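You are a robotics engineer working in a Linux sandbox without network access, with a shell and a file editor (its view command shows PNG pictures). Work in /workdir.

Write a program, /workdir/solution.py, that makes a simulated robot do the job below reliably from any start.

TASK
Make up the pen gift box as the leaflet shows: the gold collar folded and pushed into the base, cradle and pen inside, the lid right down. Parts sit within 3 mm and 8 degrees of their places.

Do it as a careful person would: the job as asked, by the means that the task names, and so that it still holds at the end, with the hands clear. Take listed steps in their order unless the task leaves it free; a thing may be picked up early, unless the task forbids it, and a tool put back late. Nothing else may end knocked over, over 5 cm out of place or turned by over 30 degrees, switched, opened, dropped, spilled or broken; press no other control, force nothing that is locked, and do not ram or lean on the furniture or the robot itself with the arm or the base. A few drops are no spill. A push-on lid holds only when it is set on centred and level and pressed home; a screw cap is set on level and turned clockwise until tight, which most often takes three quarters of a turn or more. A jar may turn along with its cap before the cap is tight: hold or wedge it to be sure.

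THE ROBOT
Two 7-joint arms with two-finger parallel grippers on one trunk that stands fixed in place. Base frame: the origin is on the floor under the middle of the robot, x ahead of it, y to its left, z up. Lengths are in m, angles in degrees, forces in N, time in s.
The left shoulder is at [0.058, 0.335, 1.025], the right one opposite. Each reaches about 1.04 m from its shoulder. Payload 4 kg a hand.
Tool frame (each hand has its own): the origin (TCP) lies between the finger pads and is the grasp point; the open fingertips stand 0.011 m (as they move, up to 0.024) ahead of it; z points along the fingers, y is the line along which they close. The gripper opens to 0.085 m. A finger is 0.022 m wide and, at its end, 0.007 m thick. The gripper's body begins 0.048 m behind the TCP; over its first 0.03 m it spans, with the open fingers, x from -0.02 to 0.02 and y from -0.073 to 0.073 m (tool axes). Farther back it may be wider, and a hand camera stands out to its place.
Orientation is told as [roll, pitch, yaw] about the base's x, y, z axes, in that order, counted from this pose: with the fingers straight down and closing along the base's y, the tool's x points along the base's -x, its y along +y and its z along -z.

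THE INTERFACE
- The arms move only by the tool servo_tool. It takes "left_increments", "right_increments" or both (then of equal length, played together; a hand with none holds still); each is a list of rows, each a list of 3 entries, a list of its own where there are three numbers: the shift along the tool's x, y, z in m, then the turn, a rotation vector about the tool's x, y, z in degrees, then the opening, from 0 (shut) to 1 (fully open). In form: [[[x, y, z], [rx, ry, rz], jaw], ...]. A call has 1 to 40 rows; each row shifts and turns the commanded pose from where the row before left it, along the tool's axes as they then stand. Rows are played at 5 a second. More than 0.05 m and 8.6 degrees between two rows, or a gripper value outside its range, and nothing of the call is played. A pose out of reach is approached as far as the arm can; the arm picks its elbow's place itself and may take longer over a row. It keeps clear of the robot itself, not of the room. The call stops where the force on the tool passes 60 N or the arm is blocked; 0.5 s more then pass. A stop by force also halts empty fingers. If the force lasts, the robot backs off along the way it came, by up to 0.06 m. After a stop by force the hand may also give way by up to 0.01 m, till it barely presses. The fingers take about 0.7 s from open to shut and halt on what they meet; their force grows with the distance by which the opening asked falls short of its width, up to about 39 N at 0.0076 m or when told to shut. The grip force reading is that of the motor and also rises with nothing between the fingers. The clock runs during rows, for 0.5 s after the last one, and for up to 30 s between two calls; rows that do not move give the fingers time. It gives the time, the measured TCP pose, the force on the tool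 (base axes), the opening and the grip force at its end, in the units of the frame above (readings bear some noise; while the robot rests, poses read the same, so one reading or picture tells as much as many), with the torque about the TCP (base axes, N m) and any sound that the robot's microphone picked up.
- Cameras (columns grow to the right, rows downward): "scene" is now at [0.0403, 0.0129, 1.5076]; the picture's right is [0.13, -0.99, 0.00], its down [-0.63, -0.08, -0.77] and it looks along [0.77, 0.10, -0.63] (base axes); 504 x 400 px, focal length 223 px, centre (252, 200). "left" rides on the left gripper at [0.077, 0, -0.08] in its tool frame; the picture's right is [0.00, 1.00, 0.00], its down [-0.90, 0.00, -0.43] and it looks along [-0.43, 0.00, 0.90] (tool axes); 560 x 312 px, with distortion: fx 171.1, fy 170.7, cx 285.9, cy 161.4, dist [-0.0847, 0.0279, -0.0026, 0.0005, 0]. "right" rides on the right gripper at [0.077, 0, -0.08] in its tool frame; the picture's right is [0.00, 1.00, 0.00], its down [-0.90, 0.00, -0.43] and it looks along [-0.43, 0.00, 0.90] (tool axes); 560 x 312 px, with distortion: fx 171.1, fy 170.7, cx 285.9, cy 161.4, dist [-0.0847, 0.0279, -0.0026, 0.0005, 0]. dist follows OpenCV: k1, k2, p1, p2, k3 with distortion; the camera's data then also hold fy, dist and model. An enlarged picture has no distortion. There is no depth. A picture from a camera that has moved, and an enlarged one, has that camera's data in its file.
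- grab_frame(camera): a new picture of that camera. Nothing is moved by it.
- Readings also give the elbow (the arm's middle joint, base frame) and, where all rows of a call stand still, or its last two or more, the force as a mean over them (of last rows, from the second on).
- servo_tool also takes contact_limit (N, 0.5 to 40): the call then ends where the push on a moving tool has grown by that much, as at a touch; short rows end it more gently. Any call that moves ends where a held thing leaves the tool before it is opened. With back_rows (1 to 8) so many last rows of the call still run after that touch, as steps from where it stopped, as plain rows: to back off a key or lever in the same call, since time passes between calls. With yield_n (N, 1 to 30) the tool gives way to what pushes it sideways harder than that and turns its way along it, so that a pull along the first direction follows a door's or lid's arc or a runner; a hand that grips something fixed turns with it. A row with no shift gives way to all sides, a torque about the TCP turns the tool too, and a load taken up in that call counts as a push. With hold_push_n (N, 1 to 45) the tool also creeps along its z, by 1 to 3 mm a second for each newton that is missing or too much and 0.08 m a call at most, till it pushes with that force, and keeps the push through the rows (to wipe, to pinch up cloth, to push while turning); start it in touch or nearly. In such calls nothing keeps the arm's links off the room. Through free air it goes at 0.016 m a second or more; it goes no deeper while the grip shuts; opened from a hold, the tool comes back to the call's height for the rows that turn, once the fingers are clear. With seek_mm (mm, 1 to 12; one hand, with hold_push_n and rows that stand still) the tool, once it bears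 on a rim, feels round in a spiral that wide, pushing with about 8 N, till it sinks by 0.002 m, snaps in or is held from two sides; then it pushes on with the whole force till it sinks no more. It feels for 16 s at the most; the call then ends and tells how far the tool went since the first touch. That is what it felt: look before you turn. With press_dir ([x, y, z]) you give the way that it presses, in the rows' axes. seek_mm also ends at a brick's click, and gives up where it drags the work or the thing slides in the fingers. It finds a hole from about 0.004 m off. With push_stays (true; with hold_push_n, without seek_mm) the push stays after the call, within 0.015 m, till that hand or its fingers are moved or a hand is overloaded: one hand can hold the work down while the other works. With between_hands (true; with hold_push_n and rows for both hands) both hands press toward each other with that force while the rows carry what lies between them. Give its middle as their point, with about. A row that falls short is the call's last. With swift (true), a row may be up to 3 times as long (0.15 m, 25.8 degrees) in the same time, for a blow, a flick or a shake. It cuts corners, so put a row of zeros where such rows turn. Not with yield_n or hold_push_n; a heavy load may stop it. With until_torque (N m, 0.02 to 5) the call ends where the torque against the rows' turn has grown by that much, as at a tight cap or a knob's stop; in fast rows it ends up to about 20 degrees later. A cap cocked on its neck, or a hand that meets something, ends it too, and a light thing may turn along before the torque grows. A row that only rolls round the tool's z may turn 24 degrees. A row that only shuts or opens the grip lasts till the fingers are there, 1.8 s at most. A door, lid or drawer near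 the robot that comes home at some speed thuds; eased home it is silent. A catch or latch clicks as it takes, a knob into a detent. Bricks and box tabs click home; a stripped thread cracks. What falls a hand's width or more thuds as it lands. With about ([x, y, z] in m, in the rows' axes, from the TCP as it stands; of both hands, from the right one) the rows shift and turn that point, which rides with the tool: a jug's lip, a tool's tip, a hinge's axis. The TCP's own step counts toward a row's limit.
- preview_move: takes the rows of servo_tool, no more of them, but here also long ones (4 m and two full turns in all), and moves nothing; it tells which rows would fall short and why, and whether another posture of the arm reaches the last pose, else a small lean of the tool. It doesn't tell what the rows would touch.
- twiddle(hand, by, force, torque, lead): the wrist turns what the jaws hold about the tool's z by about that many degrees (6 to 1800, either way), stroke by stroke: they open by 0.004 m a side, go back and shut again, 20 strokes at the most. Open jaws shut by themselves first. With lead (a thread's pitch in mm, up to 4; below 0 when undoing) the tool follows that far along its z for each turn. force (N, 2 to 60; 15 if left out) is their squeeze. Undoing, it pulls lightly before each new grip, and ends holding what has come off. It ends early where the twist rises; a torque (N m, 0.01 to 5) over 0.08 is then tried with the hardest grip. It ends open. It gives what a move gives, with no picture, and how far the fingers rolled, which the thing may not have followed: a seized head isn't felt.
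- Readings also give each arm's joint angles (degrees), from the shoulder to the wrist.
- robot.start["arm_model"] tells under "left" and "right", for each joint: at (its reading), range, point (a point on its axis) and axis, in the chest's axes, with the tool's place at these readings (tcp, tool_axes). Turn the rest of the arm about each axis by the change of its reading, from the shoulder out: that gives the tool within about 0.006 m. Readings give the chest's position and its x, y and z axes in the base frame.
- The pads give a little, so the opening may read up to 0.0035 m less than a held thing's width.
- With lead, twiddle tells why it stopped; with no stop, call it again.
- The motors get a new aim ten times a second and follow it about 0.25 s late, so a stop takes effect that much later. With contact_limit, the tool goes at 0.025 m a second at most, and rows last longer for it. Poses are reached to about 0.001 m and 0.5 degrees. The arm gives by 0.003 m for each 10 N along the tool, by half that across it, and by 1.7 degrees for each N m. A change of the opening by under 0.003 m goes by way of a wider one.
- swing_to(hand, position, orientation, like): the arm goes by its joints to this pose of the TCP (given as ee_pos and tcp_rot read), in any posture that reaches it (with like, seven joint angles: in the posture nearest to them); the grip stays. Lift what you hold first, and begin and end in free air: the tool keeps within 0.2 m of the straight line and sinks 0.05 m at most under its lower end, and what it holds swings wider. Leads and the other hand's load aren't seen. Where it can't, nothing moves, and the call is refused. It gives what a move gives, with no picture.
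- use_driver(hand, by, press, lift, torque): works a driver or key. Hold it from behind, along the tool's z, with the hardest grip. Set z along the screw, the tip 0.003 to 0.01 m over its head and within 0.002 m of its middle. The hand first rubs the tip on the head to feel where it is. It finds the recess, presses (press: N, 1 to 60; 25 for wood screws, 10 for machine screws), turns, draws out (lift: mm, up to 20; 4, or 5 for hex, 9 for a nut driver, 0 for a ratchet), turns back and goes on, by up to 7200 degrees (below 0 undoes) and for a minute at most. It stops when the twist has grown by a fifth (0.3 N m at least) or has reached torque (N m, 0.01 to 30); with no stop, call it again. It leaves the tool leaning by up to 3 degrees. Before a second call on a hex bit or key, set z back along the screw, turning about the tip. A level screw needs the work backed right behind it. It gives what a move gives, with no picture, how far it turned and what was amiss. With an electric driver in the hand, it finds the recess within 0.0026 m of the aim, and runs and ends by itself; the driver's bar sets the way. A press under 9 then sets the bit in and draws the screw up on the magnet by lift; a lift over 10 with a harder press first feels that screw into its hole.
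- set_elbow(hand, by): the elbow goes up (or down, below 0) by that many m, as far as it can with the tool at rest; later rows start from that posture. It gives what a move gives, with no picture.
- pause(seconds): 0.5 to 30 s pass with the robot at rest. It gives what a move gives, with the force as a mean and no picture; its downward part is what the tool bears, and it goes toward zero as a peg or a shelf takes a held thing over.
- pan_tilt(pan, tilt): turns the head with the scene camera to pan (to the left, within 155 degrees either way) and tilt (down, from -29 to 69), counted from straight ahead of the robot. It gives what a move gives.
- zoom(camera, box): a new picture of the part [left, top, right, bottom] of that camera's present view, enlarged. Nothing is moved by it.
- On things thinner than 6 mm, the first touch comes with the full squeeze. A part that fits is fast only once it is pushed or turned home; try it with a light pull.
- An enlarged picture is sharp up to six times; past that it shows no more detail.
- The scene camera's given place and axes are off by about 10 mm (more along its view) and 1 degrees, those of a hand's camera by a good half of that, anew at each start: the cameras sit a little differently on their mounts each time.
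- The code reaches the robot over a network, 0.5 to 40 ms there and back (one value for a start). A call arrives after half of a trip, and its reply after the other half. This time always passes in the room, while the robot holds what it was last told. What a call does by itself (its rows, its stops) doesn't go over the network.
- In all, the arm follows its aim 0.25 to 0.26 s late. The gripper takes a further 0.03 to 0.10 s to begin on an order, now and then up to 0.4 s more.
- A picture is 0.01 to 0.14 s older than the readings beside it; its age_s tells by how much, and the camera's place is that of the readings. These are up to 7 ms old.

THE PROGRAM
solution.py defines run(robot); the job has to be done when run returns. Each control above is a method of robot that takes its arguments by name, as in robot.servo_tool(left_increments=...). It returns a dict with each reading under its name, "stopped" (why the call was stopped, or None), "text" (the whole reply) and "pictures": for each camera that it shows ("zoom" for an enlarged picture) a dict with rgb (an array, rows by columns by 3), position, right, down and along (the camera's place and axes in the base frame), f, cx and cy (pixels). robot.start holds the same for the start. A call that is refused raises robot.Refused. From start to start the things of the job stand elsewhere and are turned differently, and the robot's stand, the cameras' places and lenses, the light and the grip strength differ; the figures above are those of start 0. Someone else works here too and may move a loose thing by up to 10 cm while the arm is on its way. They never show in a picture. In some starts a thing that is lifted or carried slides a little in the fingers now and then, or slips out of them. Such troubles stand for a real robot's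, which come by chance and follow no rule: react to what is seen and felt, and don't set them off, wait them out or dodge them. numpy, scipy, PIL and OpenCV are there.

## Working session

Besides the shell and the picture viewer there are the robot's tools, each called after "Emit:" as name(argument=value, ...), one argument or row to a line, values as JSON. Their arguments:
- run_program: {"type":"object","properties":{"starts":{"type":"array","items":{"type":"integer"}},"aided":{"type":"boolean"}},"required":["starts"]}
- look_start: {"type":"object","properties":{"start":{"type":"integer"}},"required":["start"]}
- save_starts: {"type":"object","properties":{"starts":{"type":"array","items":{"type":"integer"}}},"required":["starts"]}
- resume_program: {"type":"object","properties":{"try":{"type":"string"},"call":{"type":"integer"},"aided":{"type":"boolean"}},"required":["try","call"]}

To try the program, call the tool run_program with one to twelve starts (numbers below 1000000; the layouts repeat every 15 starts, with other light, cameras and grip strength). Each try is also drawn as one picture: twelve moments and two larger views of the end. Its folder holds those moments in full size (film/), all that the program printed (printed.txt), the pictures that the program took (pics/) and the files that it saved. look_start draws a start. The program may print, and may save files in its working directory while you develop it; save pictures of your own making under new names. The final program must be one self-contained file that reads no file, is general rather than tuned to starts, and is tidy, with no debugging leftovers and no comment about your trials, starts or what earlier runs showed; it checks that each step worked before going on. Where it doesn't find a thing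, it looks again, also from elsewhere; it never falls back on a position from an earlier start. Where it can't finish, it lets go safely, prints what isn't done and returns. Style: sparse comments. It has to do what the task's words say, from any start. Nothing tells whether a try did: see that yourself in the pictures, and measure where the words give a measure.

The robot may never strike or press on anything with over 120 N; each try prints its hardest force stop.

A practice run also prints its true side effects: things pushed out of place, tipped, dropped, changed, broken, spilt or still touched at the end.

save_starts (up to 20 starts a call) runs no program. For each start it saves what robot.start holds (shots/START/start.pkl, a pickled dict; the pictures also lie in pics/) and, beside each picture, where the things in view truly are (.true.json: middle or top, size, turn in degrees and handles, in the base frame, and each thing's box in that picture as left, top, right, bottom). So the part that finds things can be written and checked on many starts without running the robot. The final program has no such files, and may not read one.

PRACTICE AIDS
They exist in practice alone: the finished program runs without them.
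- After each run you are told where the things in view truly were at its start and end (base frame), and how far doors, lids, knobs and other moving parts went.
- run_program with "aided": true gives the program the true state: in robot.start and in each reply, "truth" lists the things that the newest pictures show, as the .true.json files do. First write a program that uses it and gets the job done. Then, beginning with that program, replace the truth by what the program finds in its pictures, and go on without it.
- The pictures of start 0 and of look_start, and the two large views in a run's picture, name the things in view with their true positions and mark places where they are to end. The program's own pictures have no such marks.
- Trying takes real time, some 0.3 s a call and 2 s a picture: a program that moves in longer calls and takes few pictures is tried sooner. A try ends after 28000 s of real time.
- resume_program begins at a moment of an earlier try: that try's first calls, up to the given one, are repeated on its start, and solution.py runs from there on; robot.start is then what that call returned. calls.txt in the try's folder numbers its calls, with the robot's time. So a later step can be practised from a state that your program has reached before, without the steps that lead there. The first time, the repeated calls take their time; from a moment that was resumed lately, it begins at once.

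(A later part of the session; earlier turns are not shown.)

```bash
cd /workdir && cat dev/src/50_bench.py
```

```text
# awkward: the thing that had better be moved first.
Grip = namedtuple('Grip', 'cost arm p R gap awkward')


class Bench:
    """Looking at the table, and picking things up and putting them down on it."""
    MIDDLE, HALF, CELL = np.array([0.72, 0.0]), (0.3, 0.6), 0.003
    CARRY = 0.06

    def __init__(self, robot):
        self.rig = Rig(robot)
        self.arms = self.rig.arms
        self.cameras, self.lenses = {}, dict(robot.start['pictures'])
        self.table = 0.74
        self.things, self.leads, self.packed = {}, {}, []
        self.box, self.bends = 'base', np.zeros(4)
        self.overview = self.top = self.bare = None

    def picture(self, name, points=None, margin=0.025):
        """A view from a camera, enlarged to the points."""
        lens = self.lenses[name]
        self.rig.rest()
        size = np.array(lens['rgb'].shape[1::-1])
        middle, half = size / 2, size / 2
        if points is not None:
            if name == 'scene':
                origin, axes = np.array(lens['position']), np.array([lens['right'], lens['down'], lens['along']]).T
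            else:
                arm = getattr(self.rig, name)
                origin, axes = arm.pos + arm.axes @ CAMERA_AT, arm.axes @ CAMERA_AXES
            local = (points - origin) @ axes
            depth = np.maximum(local[:, 2:], 0.02)
            pixels, pad = local[:, :2] / depth * lens['f'] + [lens['cx'], lens['cy']], margin * lens['f'] / depth
            low, high = np.maximum((pixels - pad).min(0), 0), np.minimum((pixels + pad).max(0), size)
            half = half * np.clip(((high - low) / size).max(), 1 / 6, 1)
            middle = np.clip((low + high) / 2, half, size - half)
        reply = self.rig.call('zoom', camera=name, box=[int(round(v)) for v in (*(middle - half), *(middle + half))])
        about = solids('robot', [('robot', part) for arm in self.arms for part in arm.body(arm.name != name)])
        for thing in [*self.things.values(), *[arm.carried for arm in self.arms if arm.load]]:
            about += solids(thing.name, thing.parts())
        return View(self.cameras[name], reply['pictures']['zoom'], about)

    def rise(self, arm, height):
        if arm.p[2] < self.table + height - 0.01:
            arm.move(arm.within_reach(np.r_[arm.p[:2], self.table + height], arm.R), step=0.02)

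    def park(self, arm):
        spot = np.array([0.45, 0.5 * arm.side, self.table + 0.26])
        if not arm.load and np.linalg.norm(arm.p - spot) > 0.02:
            self.rise(arm, 0.12)
            arm.travel(spot, downward(0), OPEN)
            arm.unwind([-20, 18, 0, 93, 0, 69, 25])

    def look_from(self, arm, target, swing=0, tilt=14, distance=0.2):
        """Brings a hand's camera to face the target over the fingers."""
        R = downward(bearing(target - arm.shoulder) + swing * arm.side, tilt)
        self.rise(arm, 0.1)
        arm.travel(target - R @ (distance * np.array([-sin(14), 0, cos(14)]) + CAMERA_AT), R, OPEN)

    def grid(self, z):
        return level_grid([*self.MIDDLE, z], self.HALF, self.CELL)

    def survey(self, *names):
        """Parks the hands, maps the table top with the scene camera and notes where the things lie."""
        for arm in self.arms:
            self.park(arm)
        if self.overview is None:
            self.rig.call('pan_tilt', pan=0, tilt=49)
            self.lenses['scene'] = self.rig.call('grab_frame', camera='scene')['pictures']['scene']
        view = self.overview = self.picture('scene', np.array([[x, y, self.table] for x in (0.52, 1.0) for y in (-0.5, 0.5)]))
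        pixels = view.project(self.grid(self.table))
        bare = (view.sample(view.maps['table'], pixels) > 0.5) & view.shows(pixels)
        self.bare = cv2.morphologyEx(bare.astype(np.uint8), cv2.MORPH_CLOSE, np.ones((2, 2)))
        outlines, _ = cv2.findContours(self.bare, cv2.RETR_EXTERNAL, cv2.CHAIN_APPROX_SIMPLE)
        self.top = cv2.fillConvexPoly(np.zeros_like(self.bare), cv2.convexHull(max(outlines, key=cv2.contourArea)), 1)
        for name in set(names) & set(self.things):
            known = self.things[name]
            seen = fit([view], known, [0.006, 0.006, 0, 0, 0, 3])
            if seen.match < 0.6 or np.linalg.norm(seen.p - known.p) > 0.012:
                self.lose(name, known.p)
                view.about = view.others(name)
        for name in names:
            thing = name not in self.things and self.detect(name, view)
            if thing:
                self.things[name] = thing
                view.about += solids(name, thing.parts())
        rest = self.detect('rest', view)
        if rest and (rest.match > 0.7 or 'rest' not in self.things):
            self.things['rest'] = rest

    def lose(self, name, place):
        self.things.pop(name, None)
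        self.leads[name] = place

    def last_place(self, name):
        return self.things[name].p if name in self.things else self.leads.get(name)

    def cells(self, points):
        cells = np.rint((points[..., :2] - self.MIDDLE + self.HALF) / self.CELL).astype(int)
        cells = np.clip(cells, 0, np.array(self.top.shape) - 1)
        return cells[..., 0], cells[..., 1]

    def lying(self, name, p, yaw, height=0.0):
        return Thing(name, [*p[:2], self.table + height], spin(yaw * Z), self.bends if name == 'collar' else None)

    def on_box(self, name, p):
        return name in SEATS and self.box in self.things and self.things[self.box].covers(p, 0.005)

    def refine(self, views, guess, reach=0.012):
        """Fits a thing near the guess: lying level, unless the hands' cameras show that it leans on something."""
        name, form = guess.name, np.array(guess.kind.play)
        z, roll, pitch = {'pen': (0.003, 0, 3), 'collar': (0.007, 1, 1)}.get(name, (0.0004, 0, 0))
        close, boxed = views[-1].camera.name != 'scene', self.on_box(name, guess.p)
        level = guess if z > 0.001 or boxed else Thing(name, [*guess.p[:2], self.table], spin(guess.yaw * Z), guess.form)
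        found = fit(views, level, [0.01, 0.01, z, roll, pitch, 8, *form], reach)
        if close and min(found.matches) < 0.75 and len(form):
            found = best_of([found, fit(views, level, [0.01, 0.01, z, roll, pitch, 8, *4 * form], reach)])
        if close and found.match < (0.95 if name == 'collar' else 0.8) and name in (*SEATS, self.box):
            roll, heights = 12 * (name != 'pen'), (0.012, RIM) if boxed else (0.012,)
            starts = [level.nudged([0, 0, height + self.table - level.p[2], 0, pitch]) for height in heights for pitch in (0, -12, 12)]
            if name == 'collar':
                starts += [starts[0].nudged([0, 0, 0, 0, 0, turn]).nudged([0, 0, 0, tilt]) for turn in (0, 180) for tilt in (-18, 18)]
            loose = best_of(fit(views, start, [0.015, 0.015, 0.012, roll, 10, 8, *form], 0.02) for start in [guess] + starts)
            if loose.match > max(0.7, found.match + min(0.15, 0.5 * (1 - found.match))):
                found = loose
        if not top_fits(views[-1], found):
            found.match = 0.0
        DBG.fit('', views, found)  #DBG
        return found

    def spots(self, name, view, near=None, count=3):
        """Places and yaws where a view shows a patch like the thing."""
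        kind, z = KINDS[name], self.table + (BLOCK_HEIGHT if name == 'collar' else KINDS[name].height / 2)
        grid = self.grid(z) if near is None else level_grid([*near[:2], z], (0.22, 0.22), self.CELL)
        taken = [thing.p for other, thing in self.things.items() if other != name and {name, other} <= {'base', 'lid'}]
        return [(p, yaw) for p, yaw in sightings(view, kind.colours, kind.length, kind.width, grid, self.top[self.cells(grid)] > 0, count)
                if all(np.linalg.norm((p - other)[:2]) > 0.025 for other in taken)]

    def detect(self, name, view, near=None):
        """The best match for a thing in a view, or None."""
        turns = (0, 180) if name == 'collar' and self.bends.any() else (0,)
        found = [self.refine([view], self.lying(name, p, yaw + turn, SEATS[name] if self.on_box(name, p) else BLOCK_HEIGHT * (name == 'collar')))
                 for p, yaw in self.spots(name, view, near) for turn in turns]
        return best_of(thing for thing in found if thing.match > (0.35 if name == 'rest' else 0.5))

    def nearest(self, place):
        return min([arm for arm in self.arms if not arm.load], key=lambda arm: np.linalg.norm(place - arm.shoulder))

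    def find(self, name):
        """A thing as last seen; if it is missing, the hands' cameras look for it in the likely places and then all over."""
        if name not in self.things:
            places = [p for p, _ in self.spots(name, self.overview, count=2)] + [(x, y) for x in (0.62, 0.82) for y in (0.3, 0.0, -0.3)]
            for place in [self.leads[name]] + places if name in self.leads else places:
                target = np.r_[place[:2], self.table]
                arm = self.nearest(target)
                self.park(self.rig.other(arm))
                self.look_from(arm, target, 0, 25, 0.26)
                thing = self.detect(name, self.picture(arm.name), target)
                if thing:
                    self.things[name] = thing
                    break
            else:
                raise Setback(f'the {name} is nowhere to be seen')
        return self.things[name]

    def sight(self, name, arm, earlier=()):
        """Measures a thing with a hand's camera; gives the views that agree on it, or none if it has moved."""
        guess = self.things[name]
        views = [*earlier, self.picture(arm.name, guess.points())]
        thing = self.refine(views, guess)
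        if min(*thing.matches, thing.match) < 0.6:
            views, thing = [], self.detect(name, self.picture(arm.name), guess.p)
        if thing is None:
            self.lose(name, guess.p)
            raise Setback(f'the {name} is not where it was')
        self.things[name] = thing
        return views if np.linalg.norm((thing.p - guess.p)[:2]) < (0.005 if earlier else 0.025) else []

    def sight_neighbours(self, name, arm):
        near = [thing for other, thing in self.things.items()
                if other not in (name, 'support', self.box, *self.packed) and thing.clearance(self.things[name].spread()) < 0.035]
        view = near and self.picture(arm.name)
        for thing in near:
            seen = self.refine([view], thing)
            if seen.match > 0.6:
                self.things[thing.name] = seen

    def aim_scene(self, thing, view):
        """Brings the scene camera's view into line with a thing that a hand's camera has measured."""
        scene = self.cameras['scene']
        seen = best_of(fit([view], thing, [0], reach, [scene]) for reach in (0.006, 0.015))
        DBG.say('aim', seen.match, (seen.offsets[0] - scene.offset) * ([1e3] * 3 + [1] * 3))  #DBG
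        if seen.match > 0.5:
            scene.offset = seen.offsets[0]

    def calibrate(self):
        """Works out how the cameras sit, and the table's height, from views of the flat collar."""
        self.cameras, self.things = {name: Camera(name) for name in ('scene', 'left', 'right')}, {}
        self.survey()
        spots = self.spots('collar', self.overview, count=1)
        collar = self.lying('collar', *spots[0], BLOCK_HEIGHT) if spots else self.find('collar')
        from_scene, views, places = collar.p, [], []
        for arm in self.arms:
            for swing, tilt, distance in [(0, 10, 0.28), (70, 30, 0.21), (0, 20, 0.2), (-70, 30, 0.21), (-20, 5, 0.2)]:
                self.look_from(arm, collar.p, swing, tilt, distance)
                views.append(self.picture(arm.name, collar.points(), 0.03 if swing or tilt > 10 else 0.08))
                spots = self.spots('collar', views[-1], collar.p, 1)
                if not spots:
                    raise Setback('the collar is not in view')
                places.append(spots[0][0])
                collar = self.lying('collar', np.median(places, 0), spots[0][1] if len(places) == 1 else collar.yaw, BLOCK_HEIGHT)
            self.park(arm)
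        hands = [self.cameras[arm.name] for arm in self.arms]
        collar = fit(views, collar, [0.02, 0.02, 0.02, 0, 0, 8], 0.028, hands)
        if min(collar.matches) < 0.9:
            collar = fit(views, collar, [0.02, 0.02, 0.02, 10, 10, 8, *collar.kind.play], 0.02, hands)
        DBG.fit('calibration', views[:1], collar)  #DBG
        if min(collar.matches) < 0.68:
            raise Setback('the views of the collar do not agree')
        for camera, offset in zip(hands, collar.offsets):
            camera.offset = offset
        self.cameras['scene'].offset[:3] = self.overview.axes.T @ (collar.p - from_scene)
        self.aim_scene(collar, self.overview)
        self.cameras['scene'].play /= 7
        on_block, off_block = collar.p[2] - BLOCK_HEIGHT, collar.points()[:, 2].min()
        self.table = min(on_block, off_block, key=lambda height: abs(height - self.table))
        self.things = {'support': self.lying('support', collar.p, collar.yaw)}
        DBG.say('table', self.table, *[c.offset * ([1e3] * 3 + [1] * 3) for c in hands])  #DBG

    def crowding(self, points, *ignored):
        """How deep the points reach into the room around other things, and the thing that is most in the way."""
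        depths = {name: np.clip(0.003 - thing.clearance(points + Z * 0.0025), 0, 0.015)
                  for name, thing in self.things.items() if name not in (*ignored, *self.packed)}
        worst = max(depths, key=depths.get, default=None)
        return sum(depths.values()), worst if worst and depths[worst] > 0.0025 else None

    def grip_pose(self, thing, azimuth, tilt, shift):
        kind = thing.kind
        R = thing.R @ downward(azimuth, tilt)
        tip = thing.at([shift, 0, kind.low + 0.011 * sin(tilt)]) + (R[:, 2] - thing.R[:, 2] * (R[:, 2] @ thing.R[:, 2])) * 0.006
        lowest = tip[2] - 0.011 * abs(R[2, 0])
        return tip - R[:, 2] * fingertip(kind.grip) + Z * max(0.0, self.table + 0.0005 - lowest), R

    def plan_grip(self, thing, arms, goal):
        """The easiest grip across the thing from which the arm also reaches the goal, or None."""
        kind, options = thing.kind, []
        tilts, shifts = ((4, 12, 20, 30), (0.012, 0.026, 0.04)) if thing.name == 'pen' else ((15, 25, 35, 42), (0.012, 0.026))
        boxed = thing.name != 'lid' and self.on_box(thing.name, thing.p)
        skews, slacks = ((0,), (min(0.007, 0.0213 - kind.grip),)) if boxed else ((0, 12, -12, 23, -23), (0.014, 0.007))
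        for arm, flip, tilt, skew, shift in product(arms, (0, 180), tilts, skews, (0, *shifts, *np.negative(shifts))):
            p, R = self.grip_pose(thing, flip + skew, tilt, shift)
            spare = min(arm.spare_reach(p, R), arm.spare_reach(p + Z * 0.05, R))
            swing = abs(wrap(bearing(R[:, 0]) - bearing(p - arm.shoulder)))
            if spare < 0 or swing > 120:
                continue
            load = thing.squeezed(p, R)
            end, axes = load.hand_for(self.turned_for(arm, load, goal))
            if min(arm.spare_reach(end, axes), arm.spare_reach(end + Z * 0.06, axes)) > 0:
                cost = tilt / 25 + abs(skew) * (0.04 + 2 * kind.grip) + abs(shift) * 40 + swing / 200 + max(0, 0.015 - spare) * 50
                options += [(cost + 0.012 / slack, arm, p, R, skew, slack, load) for slack in slacks]
        best = None
        for cost, arm, p, R, skew, slack, load in sorted(options, key=lambda option: option[0]):
            if best and cost > best.cost:
                break
            gap = min(OPEN, (kind.grip + 0.024 * abs(sin(skew))) / cos(skew) + slack)
            points = p + np.r_[finger_points(gap), finger_points(kind.grip)] @ R.T
            points = np.r_[points, load.carried_by(p, R).spread()] if skew else points
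            depth, blocker = self.crowding(points, thing.name, *[self.box] * self.on_box(thing.name, thing.p))
            if not best or cost + 1200 * depth < best.cost:
                best = Grip(cost + 1200 * depth, arm, p, R, gap, blocker or (thing.name if skew and kind.grip > FINGER else None))
        return best

    @staticmethod
    def turned_for(arm, load, goal):
        """The goal the way round in which the hand leans to its own side."""
        lean = goal.R @ (load.R[0] + load.R[2]) * [1, 1, 0]
        return goal if lean @ (goal.p - arm.shoulder - Y * arm.side * 0.3) > 0 else goal.facing(-goal.R[:, 0])

    def grasp(self, arm, p, R, thing, beyond=0.0):
        """Goes straight down to the pose, or feels for the table a way beyond it, and shuts the fingers on the thing."""
        grip, gap = thing.kind.grip, arm.gap
        arm.settle(0.001)
        if arm.lower(p, 2.5, beyond) > (0.003 if thing.name == 'pen' else 0.005):
            raise Setback(f'something beside the {thing.name} is under the fingers')
        arm.move(gap=max(0.0, grip - 0.0065), rows=4)
        arm.move(rows=2)
        DBG.say('grasp', arm.name, thing.name, 'width', arm.width, 'force', arm.read('gripper_force'), arm.force, (arm.pos - p) * 1e3)  #DBG
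        if not -0.004 < arm.width - grip < 0.003 + FINGER * abs(R[:, 1] @ thing.R[:, 0]):
            arm.move(gap=gap, rows=4)
            raise Setback(f'the fingers missed the {thing.name}')
        arm.load, arm.origin = thing.squeezed(arm.pos, arm.axes, arm.width), thing
        for name in [thing.name] + self.packed * (thing.name == self.box):
            self.things.pop(name, None)

    def approach(self, name, goal):
        """Brings a hand over a thing, measures it from two places, and gives the grip for it."""
        thing, arms, views = self.find(name), self.arms, []
        for _ in range(8):
            grip = self.plan_grip(thing, arms, goal) or self.plan_grip(thing, self.arms, goal)
            if grip is None:
                raise Setback(f'the {name} is out of reach')
            _, arm, p, R, gap, _ = grip
            if [arm] != arms:
                self.park(self.rig.other(arm))
                arms, views = [arm], []
            if len(views) == 2:
                DBG.say('grip', name, grip.cost, 'gap', gap, 'tilt', np.degrees(np.arccos(-R[2, 2])), 'at', (p - thing.p) @ thing.R * 1e3, grip.awkward)  #DBG
                return grip
            aside = R[:, 1] * np.sign(R[:, 1] @ (arm.shoulder - p)) * 0.05
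            self.rise(arm, 0.07)
            arm.travel(p + (Z * 0.045 if views else Z * 0.095 + aside), R, gap)
            views = self.sight(name, arm, views)
            thing = self.things[name]
            if len(views) == 1:
                self.sight_neighbours(name, arm)
        raise Setback(f'the {name} does not lie still')

    def take(self, name, grip):
        _, arm, p, R, gap, _ = grip
        arm.travel(p + Z * (KINDS[name].height + 0.006), R, gap)
        self.grasp(arm, p, R, self.things[name])
        arm.move(arm.within_reach(arm.p + Z * self.CARRY, R), step=0.02)
        self.check_load(arm)
        return arm

    def check_load(self, arm, *more_views):
        """Measures how the thing sits in the fingers."""
        guess = arm.carried.squeezed(arm.pos, arm.axes, arm.width).carried_by(arm.pos, arm.axes)
        if arm.width < guess.kind.grip - 0.0045:
            raise Setback(f'the {guess.name} has slipped out')
        views = [*more_views, self.picture(arm.name, guess.points(), 0.015)]
        roll, form = 0.8 * (guess.name != 'pen'), guess.kind.play
        seen = fit(views, guess, [0.004, 0.0006, 0.002, roll, 2, 0.8, *form], 0.008)
        if seen.match < 0.8:
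            tries = [fit(views, guess.nudged([x, 0, 0, 0, pitch]), [0.01, 0.0015, 0.005, 2 * roll, 8, 4, *form], 0.014)
                     for x, pitch in product((0, -0.015, 0.015), (0, -15, 15))]
            loose = best_of(tries)
            seen = loose if loose.match > seen.match + 0.05 else seen
        DBG.fit('held', views, seen)  #DBG
        if seen.match < 0.45:
            raise Setback(f'the {guess.name} does not sit in the fingers')
        arm.carry(seen)

    def let_go(self, arm, widen=0.008):
        way = -arm.R[:, 2] if arm.gap == 0 else Z
        arm.load = None
        arm.move(np.r_[arm.p[:2], max(arm.p[2], arm.pos[2])], gap=min(OPEN, arm.width + widen), rows=3)
        arm.move(rows=1)
        arm.move(arm.within_reach(arm.p + way * 0.06, arm.R), step=0.015)

    def put_down(self, arm, spot):
        goal = self.turned_for(arm, arm.load, spot)
        p, R = arm.load.hand_for(goal)
        arm.travel(p + Z * self.CARRY, R)
        self.check_load(arm)
        p, R = arm.load.hand_for(goal)
        arm.move(p + Z * 0.03, R, step=0.02)
        if arm.lower(p, 2.5, 0.005) > 0.008:
            arm.move(p + Z * self.CARRY, step=0.02)
            raise Setback(f'something lies where the {spot.name} was to go')
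        self.things[spot.name] = arm.carried.placed(goal.p, goal.R)
        self.let_go(arm)

    def put_back(self, arm):
        """Sets the load down by feel: where it came from, or else in a free place."""
        name, origin = arm.load.name, arm.origin

        def pose(spot):
            ways = [arm.load.hand_for(spot.facing(way * spot.R[:, 0])) for way in (1, -1)]
            return min(ways, key=lambda way: np.linalg.norm(turn_of(way[1] @ arm.R.T)) + 360 * (arm.spare_reach(way[0] + Z * 0.03, way[1]) < 0))

        def reach(spot):
            return arm.spare_reach(*pose(spot)) - 0.005

        usable = reach(origin) > 0 and origin.lean < 5 and not self.crowding(origin.spread(), 'support', 'rest')[1]
        p, R = pose(origin if usable else self.free_spot(name, lambda spot: (reach(spot), 0)))
        arm.move(arm.within_reach(arm.p + Z * max(0.0, self.table + self.CARRY - arm.carried.p[2]), arm.R), step=0.02)
        arm.travel(p + Z * self.CARRY, R)
        arm.lower(p, 2.5, 0.005)
        self.things[name] = arm.carried
        self.let_go(arm, 0.016 if arm.gap == 0 else 0.007)

    def free_spot(self, name, spare_reach):
        """The roomiest place for a thing near the middle of the table, within the reach asked for."""
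        bare, view = self.bare.copy(), self.overview
        if name in self.things:
            own = np.zeros(view.rgb.shape[:2], np.uint8)
            cv2.fillConvexPoly(own, cv2.convexHull(view.project(self.things[name].points()).astype(np.int32)), 1)
            bare |= view.sample(cv2.dilate(own, np.ones((7, 7))), view.project(self.grid(self.table)))
        room = cv2.distanceTransform(bare & cv2.erode(self.top, np.ones((13, 13))), cv2.DIST_L2, 3) * self.CELL
        jaws = np.array([[x, s * (KINDS[name].grip / 2 + 0.011), 0] for x in (-0.012, 0.012) for s in (1, -1)])
        rim = np.r_[self.lying(name, (0, 0), 0).spread(), jaws]
        options = []
        for x, y, yaw in product(np.arange(0.52, 0.8, 0.009), np.arange(-0.3, 0.31, 0.015), (90, 75, 105, 60, 120)):
            clear = room[self.cells(rim @ spin(yaw * Z).T + [x, y, 0])].min()
            if clear > 0:
                options.append((min(clear, 0.025) - 0.03 * np.hypot(x - 0.6, y) - abs(yaw - 90) * 5e-5, x, y, yaw))
        best, loose = None, [thing for other, thing in self.things.items() if other in SEATS and other not in (name, *self.packed)]
        for score, x, y, yaw in sorted(options, reverse=True):
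            if best and score < best[0]:
                break
            spot = self.lying(name, [x, y], yaw)
            needed, wished = spare_reach(spot)
            score += 0.3 * np.clip(wished, -0.025, 0) - 0.3 * sum(max(0, 0.028 - spot.clearance(thing.spread(0.4))) for thing in loose)
            if needed > 0 and (not best or score > best[0]) and not self.crowding(spot.spread(), name)[1]:
                best = score, spot
        if not best:
            raise Setback(f'there is no room for the {name}')
        DBG.say('spot', name, best[1].p * 1e3, best[1].yaw, 'score', best[0])  #DBG
        return best[1]
```

```bash
cd /workdir && sed -n 1,320p dev/src/60_job.py
```

```text
class Job(Bench):
    """The steps of the leaflet."""
    CREASED, SPRUNG, HELD, PINCH = 40, 53, 60, 0.034

    def __init__(self, robot):
        super().__init__(robot)
        self.measured = None

    def placing_reach(self, box):
        """The reach that the worse hand has to spare when it sets something into the box."""
        lean = box.facing(Y).yaw
        return min(arm.spare_reach(box.p + Z * 0.11, downward(lean + 90 + 90 * arm.side, 25)) for arm in self.arms)

    def tray_reach(self, place):
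        """The reach to spare when both hands hold the tray over a place."""
        if abs(wrap(place.yaw - 90, 180)) > 35:
            return -1.0
        tray = Thing('collar', place.p + Z * 0.05, place.facing(Y).R, [self.HELD] * 4)
        return min(arm.spare_reach(*self.pinch_pose(arm, tray, k)) for arm, k in zip(self.arms, (2, 3)))

    def working_reach(self, box):
        """The reach to spare for the next work on the box where it stands."""
        if abs(wrap(box.yaw - 90, 180)) > 35 or box.lean > 2 or box.p[2] > self.table + 0.004:
            return -1.0
        if box.name != 'base':
            return self.placing_reach(box)
        pressing = max(arm.spare_reach(box.p + Z * 0.06, downward(box.facing(Y).yaw - 90, 12)) for arm in self.arms)
        return min(pressing, self.tray_reach(box))

    def handy(self, spot):
        """The reach to spare at a new place for a thing: what is needed, and what is wished for."""
        placing = self.placing_reach(spot)
        return (self.working_reach(spot) - 0.01, placing - 0.025) if spot.name == self.box else (placing + 0.1, 0)

    def shift(self, name):
        """Moves a thing to a free place within easy reach."""
        spot = self.free_spot(name, self.handy)
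        if name == self.box:
            self.measured = None
        arm = self.take(name, self.approach(name, spot))
        self.put_down(arm, spot)
        if name == self.box:
            self.measure_box(arm)
        self.park(arm)

    def seated(self, name):
        box = self.things[self.box]
        return Thing(name, box.at(Z * SEATS[name]), box.R)

    def measure(self, name, arm):
        """Measures a thing from two places; gives the views."""
        views = []
        self.park(self.rig.other(arm))
        for swing in (0, 0, 0, 25, 25, 25):
            self.things.update({part: self.seated(part) for part in self.packed})
            self.look_from(arm, self.things[name].p + Z * 0.02, swing, 42 if views else 14)
            views = self.sight(name, arm, views)
            if len(views) == 2:
                return views
        raise Setback(f'the {name} does not lie still')

    def measure_box(self, arm):
        """Measures the box and what is in it."""
        views = self.measure(self.box, arm)
        for view in views:
            view.about = view.others(self.box) + solids(self.box, self.things[self.box].parts())
        for name in self.packed:
            self.things[name] = fit(views, self.seated(name), [0.003, 0.001, 0.001, 0, 2, 1, *KINDS[name].play], 0.005)
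            DBG.fit('packed', views, self.things[name])  #DBG
        self.measured = self.things[self.box]
        self.park(arm)
        self.aim_scene(self.measured, self.picture('scene', self.measured.points(), 0.04))

    def box_stands(self, view, within=0.0025):
        """Whether the scene camera shows the box where it was measured."""
        box = self.measured
        if not box or box is not self.things.get(self.box):
            return False
        seen = fit([view], box, [0.008, 0.008, 0, 0, 0, 4], 0.008)
        DBG.say('stands', seen.match, (seen.p - box.p) * 1e3, wrap(seen.yaw - box.yaw, 180), 'green', green_share(view, box))  #DBG
        shown = seen.match > 0.45 or green_share(view, box) > 0.8
        return shown and np.linalg.norm(seen.p - box.p) < within and abs(wrap(seen.yaw - box.yaw)) < 2

    def hides_box(self, name):
        """Whether a part has come to lie across the box where that was last measured."""
        hidden, place = self.box not in self.things, self.last_place(name)
        if self.measured is None or place is None or not self.measured.covers(place, 0.1) or (name in ('cradle', 'pen') and not hidden):
            return False
        box = self.things.setdefault(self.box, self.measured)
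        across = any(box.covers(point, -0.004) for point in self.find(name).spread(0.9))
        if hidden and not across:
            self.lose(self.box, box.p)
        return across

    def prepare(self, name):
        """Looks over the table before a part goes in, and sees to it that the box stands measured and within reach."""
        loose = [part for part in SEATS if part not in self.packed and self.box in ('base', 'base' if part == 'collar' else 'box')]
        self.survey(self.box, *loose)
        stands = self.box_stands(self.overview)
        if not stands and name in loose and self.hides_box(name):
            if name != 'collar':
                self.shift(name)
            elif self.creased():
                self.shift_tray()
            else:
                return
            self.survey(self.box, *loose)
        for _ in range(4):
            box = self.find(self.box)
            if self.working_reach(box) < 0.003:
                self.shift(self.box)
            elif not stands:
                self.measure_box(self.nearest(box.p))
            else:
                return
            stands = True
        raise Setback('the box does not stay within reach')

    def goal_for(self, name):
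        """The place of a part: under the middle of the collar's top edges, or for the pen in its cradle."""
        box = self.things[self.box]
        if name == 'pen':
            shift = (self.things['cradle'].p - box.p) @ box.R * [0.5, 0.5, 0]
        else:
            edges = [crease + axes[:, 0] * FLAP for crease, axes in (flap_frame(k, box.form[k]) for k in range(4))]
            shift = [(edges[2][0] + edges[3][0]) / 2, (edges[0][1] + edges[1][1]) / 2]
        return self.seated(name).nudged(shift)

    def fetch(self, name):
        grip = self.approach(name, self.goal_for(name))
        if grip.awkward in (self.box, *SEATS):
            self.shift(grip.awkward)
            grip = self.approach(name, self.goal_for(name))
        arm = self.take(name, grip)
        if abs(arm.load.R[1, 0]) > sin(3):
            raise Setback(f'the {name} sits askew in the fingers')
        return arm

    def hover(self, arm):
        """Holds the load just over its place, and gives the tool pose at that place."""
        name, height, top, within = arm.load.name, self.CARRY, KINDS[self.box].height, 0.0025
        for _ in range(7):
            goal = self.turned_for(arm, arm.load, self.goal_for(name))
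            p, R = arm.load.hand_for(goal)
            if arm.spare_reach(p + Z * (top - SEATS[name]), R) < -0.004:
                raise Setback('the box is out of reach')
            arm.travel(p + Z * (height - SEATS[name]), R)
            view = self.picture('scene', np.r_[self.things[self.box].points(), arm.carried.points()], 0.02)
            if not self.box_stands(view, within):
                arm.travel(arm.p + Y * arm.side * 0.26 + Z * (self.CARRY + 0.02 - height), R)
                self.measure_box(self.rig.other(arm))
                height, within = self.CARRY, 0.006
                continue
            self.check_load(arm, view)
            before, (p, R) = (p, R), arm.load.hand_for(goal)
            if np.linalg.norm(p - before[0]) < 0.002 and np.linalg.norm(turn_of(R @ before[1].T)) < 1.5 and height < self.CARRY:
                break
            height = top + 0.012
        else:
            raise Setback(f'the {name} does not come to rest over the box')
        arm.move(np.r_[p[:2], arm.p[2] - 0.002], R)
        arm.ease_down(p + Z * (top + 0.003 - SEATS[name]), R, 3)
        DBG.say('poised', name, DBG.off(name, goal))  #DBG
        return p, R

    def presser(self, thing, height, gap):
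        """A hand, brought over the thing, and its pose with both fingertips on the long axis at that height."""
        arms = sorted(self.arms, key=lambda arm: -arm.side * thing.p[1])
        options = [(arm, downward(thing.facing(Y).yaw - 90, tilt)) for tilt in (0, 6, 12) for arm in arms]
        arm, R = next((option for option in options if option[0].spare_reach(thing.p + Z * 0.07, option[1]) > 0), options[-2])
        self.park(self.rig.other(arm))
        p = thing.p + Z * height + R[:, 0] * (0.011 if R[2, 0] > 0.01 else 0) - R[:, 2] * fingertip(gap)
        self.rise(arm, 0.1)
        arm.travel(np.r_[p[:2], self.table + 0.12], R, gap)
        return arm, p, R

    def pinch_pose(self, arm, collar, k, bend=None, out=PINCH):
        """The tool pose that pinches a flap over its top edge."""
        crease, axes = collar.flap(k, bend)
        return crease + axes[:, 0] * out, frame(-axes[:, 0], axes[:, 1] * (arm.side if k < 2 else -arm.side))

    def wall_pose(self, collar, k, bend, back=0.088):
        """The tool pose that pinches a long wall from its end."""
        crease, axes = collar.flap(k, bend)
        away = np.sign(collar.flap(k, 0)[1][0, 0])
        return crease + axes[:, 0] * 0.021 - collar.R[:, 0] * back, frame(collar.R[:, 0], axes[:, 0] * away)

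    def creased(self):
        return min(self.find('collar').form[2:]) > 20

    def plan_edge_grip(self, collar, arms):
        """The best grip across a flat end tab, with the collar turned so that this tab is at its +x end."""
        options = []
        for arm, way, tilt, depth in product(arms, (1, -1), (0, 20), (0.009, 0.004)):
            turned = collar.facing(collar.R[:, 0] * way)
            crease, axes = turned.flap(2)
            R = turned.R @ downward(180, tilt) if depth < 0.005 else downward(turned.yaw + 180, tilt)
            p = crease + axes[:, 0] * 0.021 + R[:, 2] * (depth - fingertip(0.047))
            sunk = self.table - (p + finger_points(0.047) @ R.T)[:, 2].min()
            if sunk > 0:
                p += Z * sunk + R[:, 0] * 0.02 * sin(tilt) * [1, 1, 0]
            # Card that is down on the table is caught only by the corners of leaning fingers.
            low = min((crease + axes @ [0.021, edge, 0])[2] for edge in (HINGE_Y, -HINGE_Y)) < self.table + 0.004
            swing = wrap(bearing(R[:, 0]) - bearing(p - arm.shoulder))
            spare = arm.spare_reach(p + Z * 0.05, R)
            if turned.form[2] < 20 and spare > 0 and abs(swing) < 130 and (tilt or not low):
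                crowded, blocker = self.crowding(p + np.r_[finger_points(0.06), finger_points(0.045)] @ R.T, 'collar')
                cost = tilt / 20 + abs(swing) / 90 + max(0, 0.03 - spare) * 30 + 1200 * crowded - 200 * depth
                options.append((Grip(cost, arm, p, R, 0.056 if low or turned.lean > 2 else 0.064, blocker), turned, low))
        if not options:
            raise Setback('no tab of the collar is within reach')
        return min(options, key=lambda option: option[0].cost)

    def take_blank(self):
        """Grips a flat end tab across its edges and lifts the collar."""
        views = []
        for _ in range(7):
            (_, arm, p, R, gap, blocker), collar, low = self.plan_edge_grip(self.things['collar'], [arm] if views else self.arms)
            if len(views) == 2:
                break
            self.park(self.rig.other(arm))
            self.rise(arm, 0.07)
            arm.travel(p + Z * (0.05 if views else 0.11), R, 0.064)
            views = self.sight('collar', arm, views)
        else:
            raise Setback('the collar does not lie still')
        DBG.say('edge grip', _, blocker, arm.name, low, collar.lean, np.degrees(R[2]))  #DBG
        if max(collar.form[:2]) > self.CREASED and (blocker or collar.lean > 6):
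            self.shift_tray()
            raise Setback('the collar had to be laid straight')
        arm.travel(p + Z * 0.022, R, gap)
        self.grasp(arm, p, R, collar, 0.006 * low)
        arm.move(arm.p + Z * 0.05, step=0.012)
        self.rise(arm, 0.125)
        return arm

    def tray_place(self):
        """A place where both hands reach the creased collar: its block, unless that is unhandy and there is room elsewhere."""
        support = self.things['support']
        place = self.lying('collar', support.p, support.yaw, BLOCK_HEIGHT)
        if self.tray_reach(place) < 0.01 or self.crowding(place.spread(), 'support', 'collar')[1]:
            with suppress(Setback):
                return self.free_spot('collar', lambda spot: (self.tray_reach(spot) - 0.01, 0))
        return place

    def plan_wall_grip(self, collar, place):
        options = []
        for arm, way in product(self.arms, (1, -1)):
            tray = collar.facing(way * collar.R[:, 0])
            poses = [self.pinch_pose(arm, at, 0, tray.form[0], 0.04) for at in (tray, place.facing(Y))]
            spare = min(arm.spare_reach(p + lift, R) for p, R in poses for lift in (0, Z * 0.05 - R[:, 2] * 0.04))
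            if spare > 0 and tray.form[0] > 30:
                p, R = poses[0]
                options.append((abs(wrap(bearing(R[:, 0]) - bearing(p - arm.shoulder))) + max(0, 0.04 - spare) * 3000, arm, p, R, tray))
        if not options:
            raise Setback('no wall of the collar is within reach')
        return min(options, key=lambda option: option[0])[1:]

    def line_up(self, arm, p, R):
        """Brings the fingers in front of a flap that is to be pinched at this pose."""
        self.rise(arm, 0.1)
        arm.travel(p - R[:, 2] * 0.04 + Z * 0.05, R, 0.016)
        arm.raise_elbow(self.table + 0.4)
        arm.move(p - R[:, 2] * 0.04, R)

    def shift_tray(self):
        """Moves the creased collar by a long wall to where both hands reach it."""
        place = self.tray_place()
        arm, p, R, tray = self.plan_wall_grip(self.things['collar'], place)
        self.park(self.rig.other(arm))
        self.line_up(arm, p, R)
        self.pinch(arm, p, R)
        arm.carry(tray)
        arm.origin = place
        del self.things['collar']
        arm.move(arm.within_reach(p + Z * 0.05, R), step=0.012)
        arm.carry(self.see_collar(arm.carried, [arm]))
        self.put_back(arm)

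    def take_tray(self):
        """Pinches both tabs of the creased collar where it lies; gives the tray."""
        for _ in range(3):
            self.measure('collar', self.nearest(self.things['collar'].p))
            tray = self.things['collar'].facing(Y)
            poses = {arm: self.pinch_pose(arm, tray, k, out=0.04) for arm, k in zip(self.arms, (2, 3))}
            fingers = np.vstack([p + finger_points(0.016) @ R.T for p, R in poses.values()])
            if self.tray_reach(tray) > 0 and tray.lean < 6 and not self.crowding(fingers, 'collar', 'support')[1]:
                break
            self.shift_tray()
        else:
            raise Setback('the collar does not come within reach of both hands')
        for arm in self.arms:
            self.line_up(arm, *poses[arm])
        for arm in self.arms:
            self.pinch(arm, *poses[arm])
            arm.origin = tray
        del self.things['collar']
        return self.carry_tray(tray, tray, 0.05, 0.012)

    def see_collar(self, guess, arms, *more_views):
        """Measures the collar in the hands; it may droop from the tab at its +x end."""
        views = [*more_views, *[self.picture(arm.name, guess.points(), 0.015) for arm in arms]]
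        play = (0.004, 0.003, 0.004, 3, 5, 2, 8, 8, 5, 5)
        collar = fit(views, guess, play, 0.012)
        if collar.match < 0.75:
            collar = best_of([collar] + [fit(views, guess.nudged([0, 0, -0.0016 * droop, 0, -droop]), play, 0.02) for droop in (-10, 0, 10, 20)])
        DBG.fit('held', views, collar)  #DBG
        if collar.match < 0.5:
            raise Setback('the collar does not sit in the fingers')
        self.bends = collar.form
        return collar

    def present(self, holder, station):
        """Holds the collar's floor at the station."""
        for _ in range(3):
            if not holder.gripping:
                raise Setback('the collar has slipped out')
            collar = self.see_collar(holder.carried, [holder])
            holder.carry(collar)
            if np.linalg.norm(collar.at(-X * HINGE_X) - station.at(-X * HINGE_X)) < 0.0025 and np.linalg.norm(collar.p - station.p) < 0.002:
```

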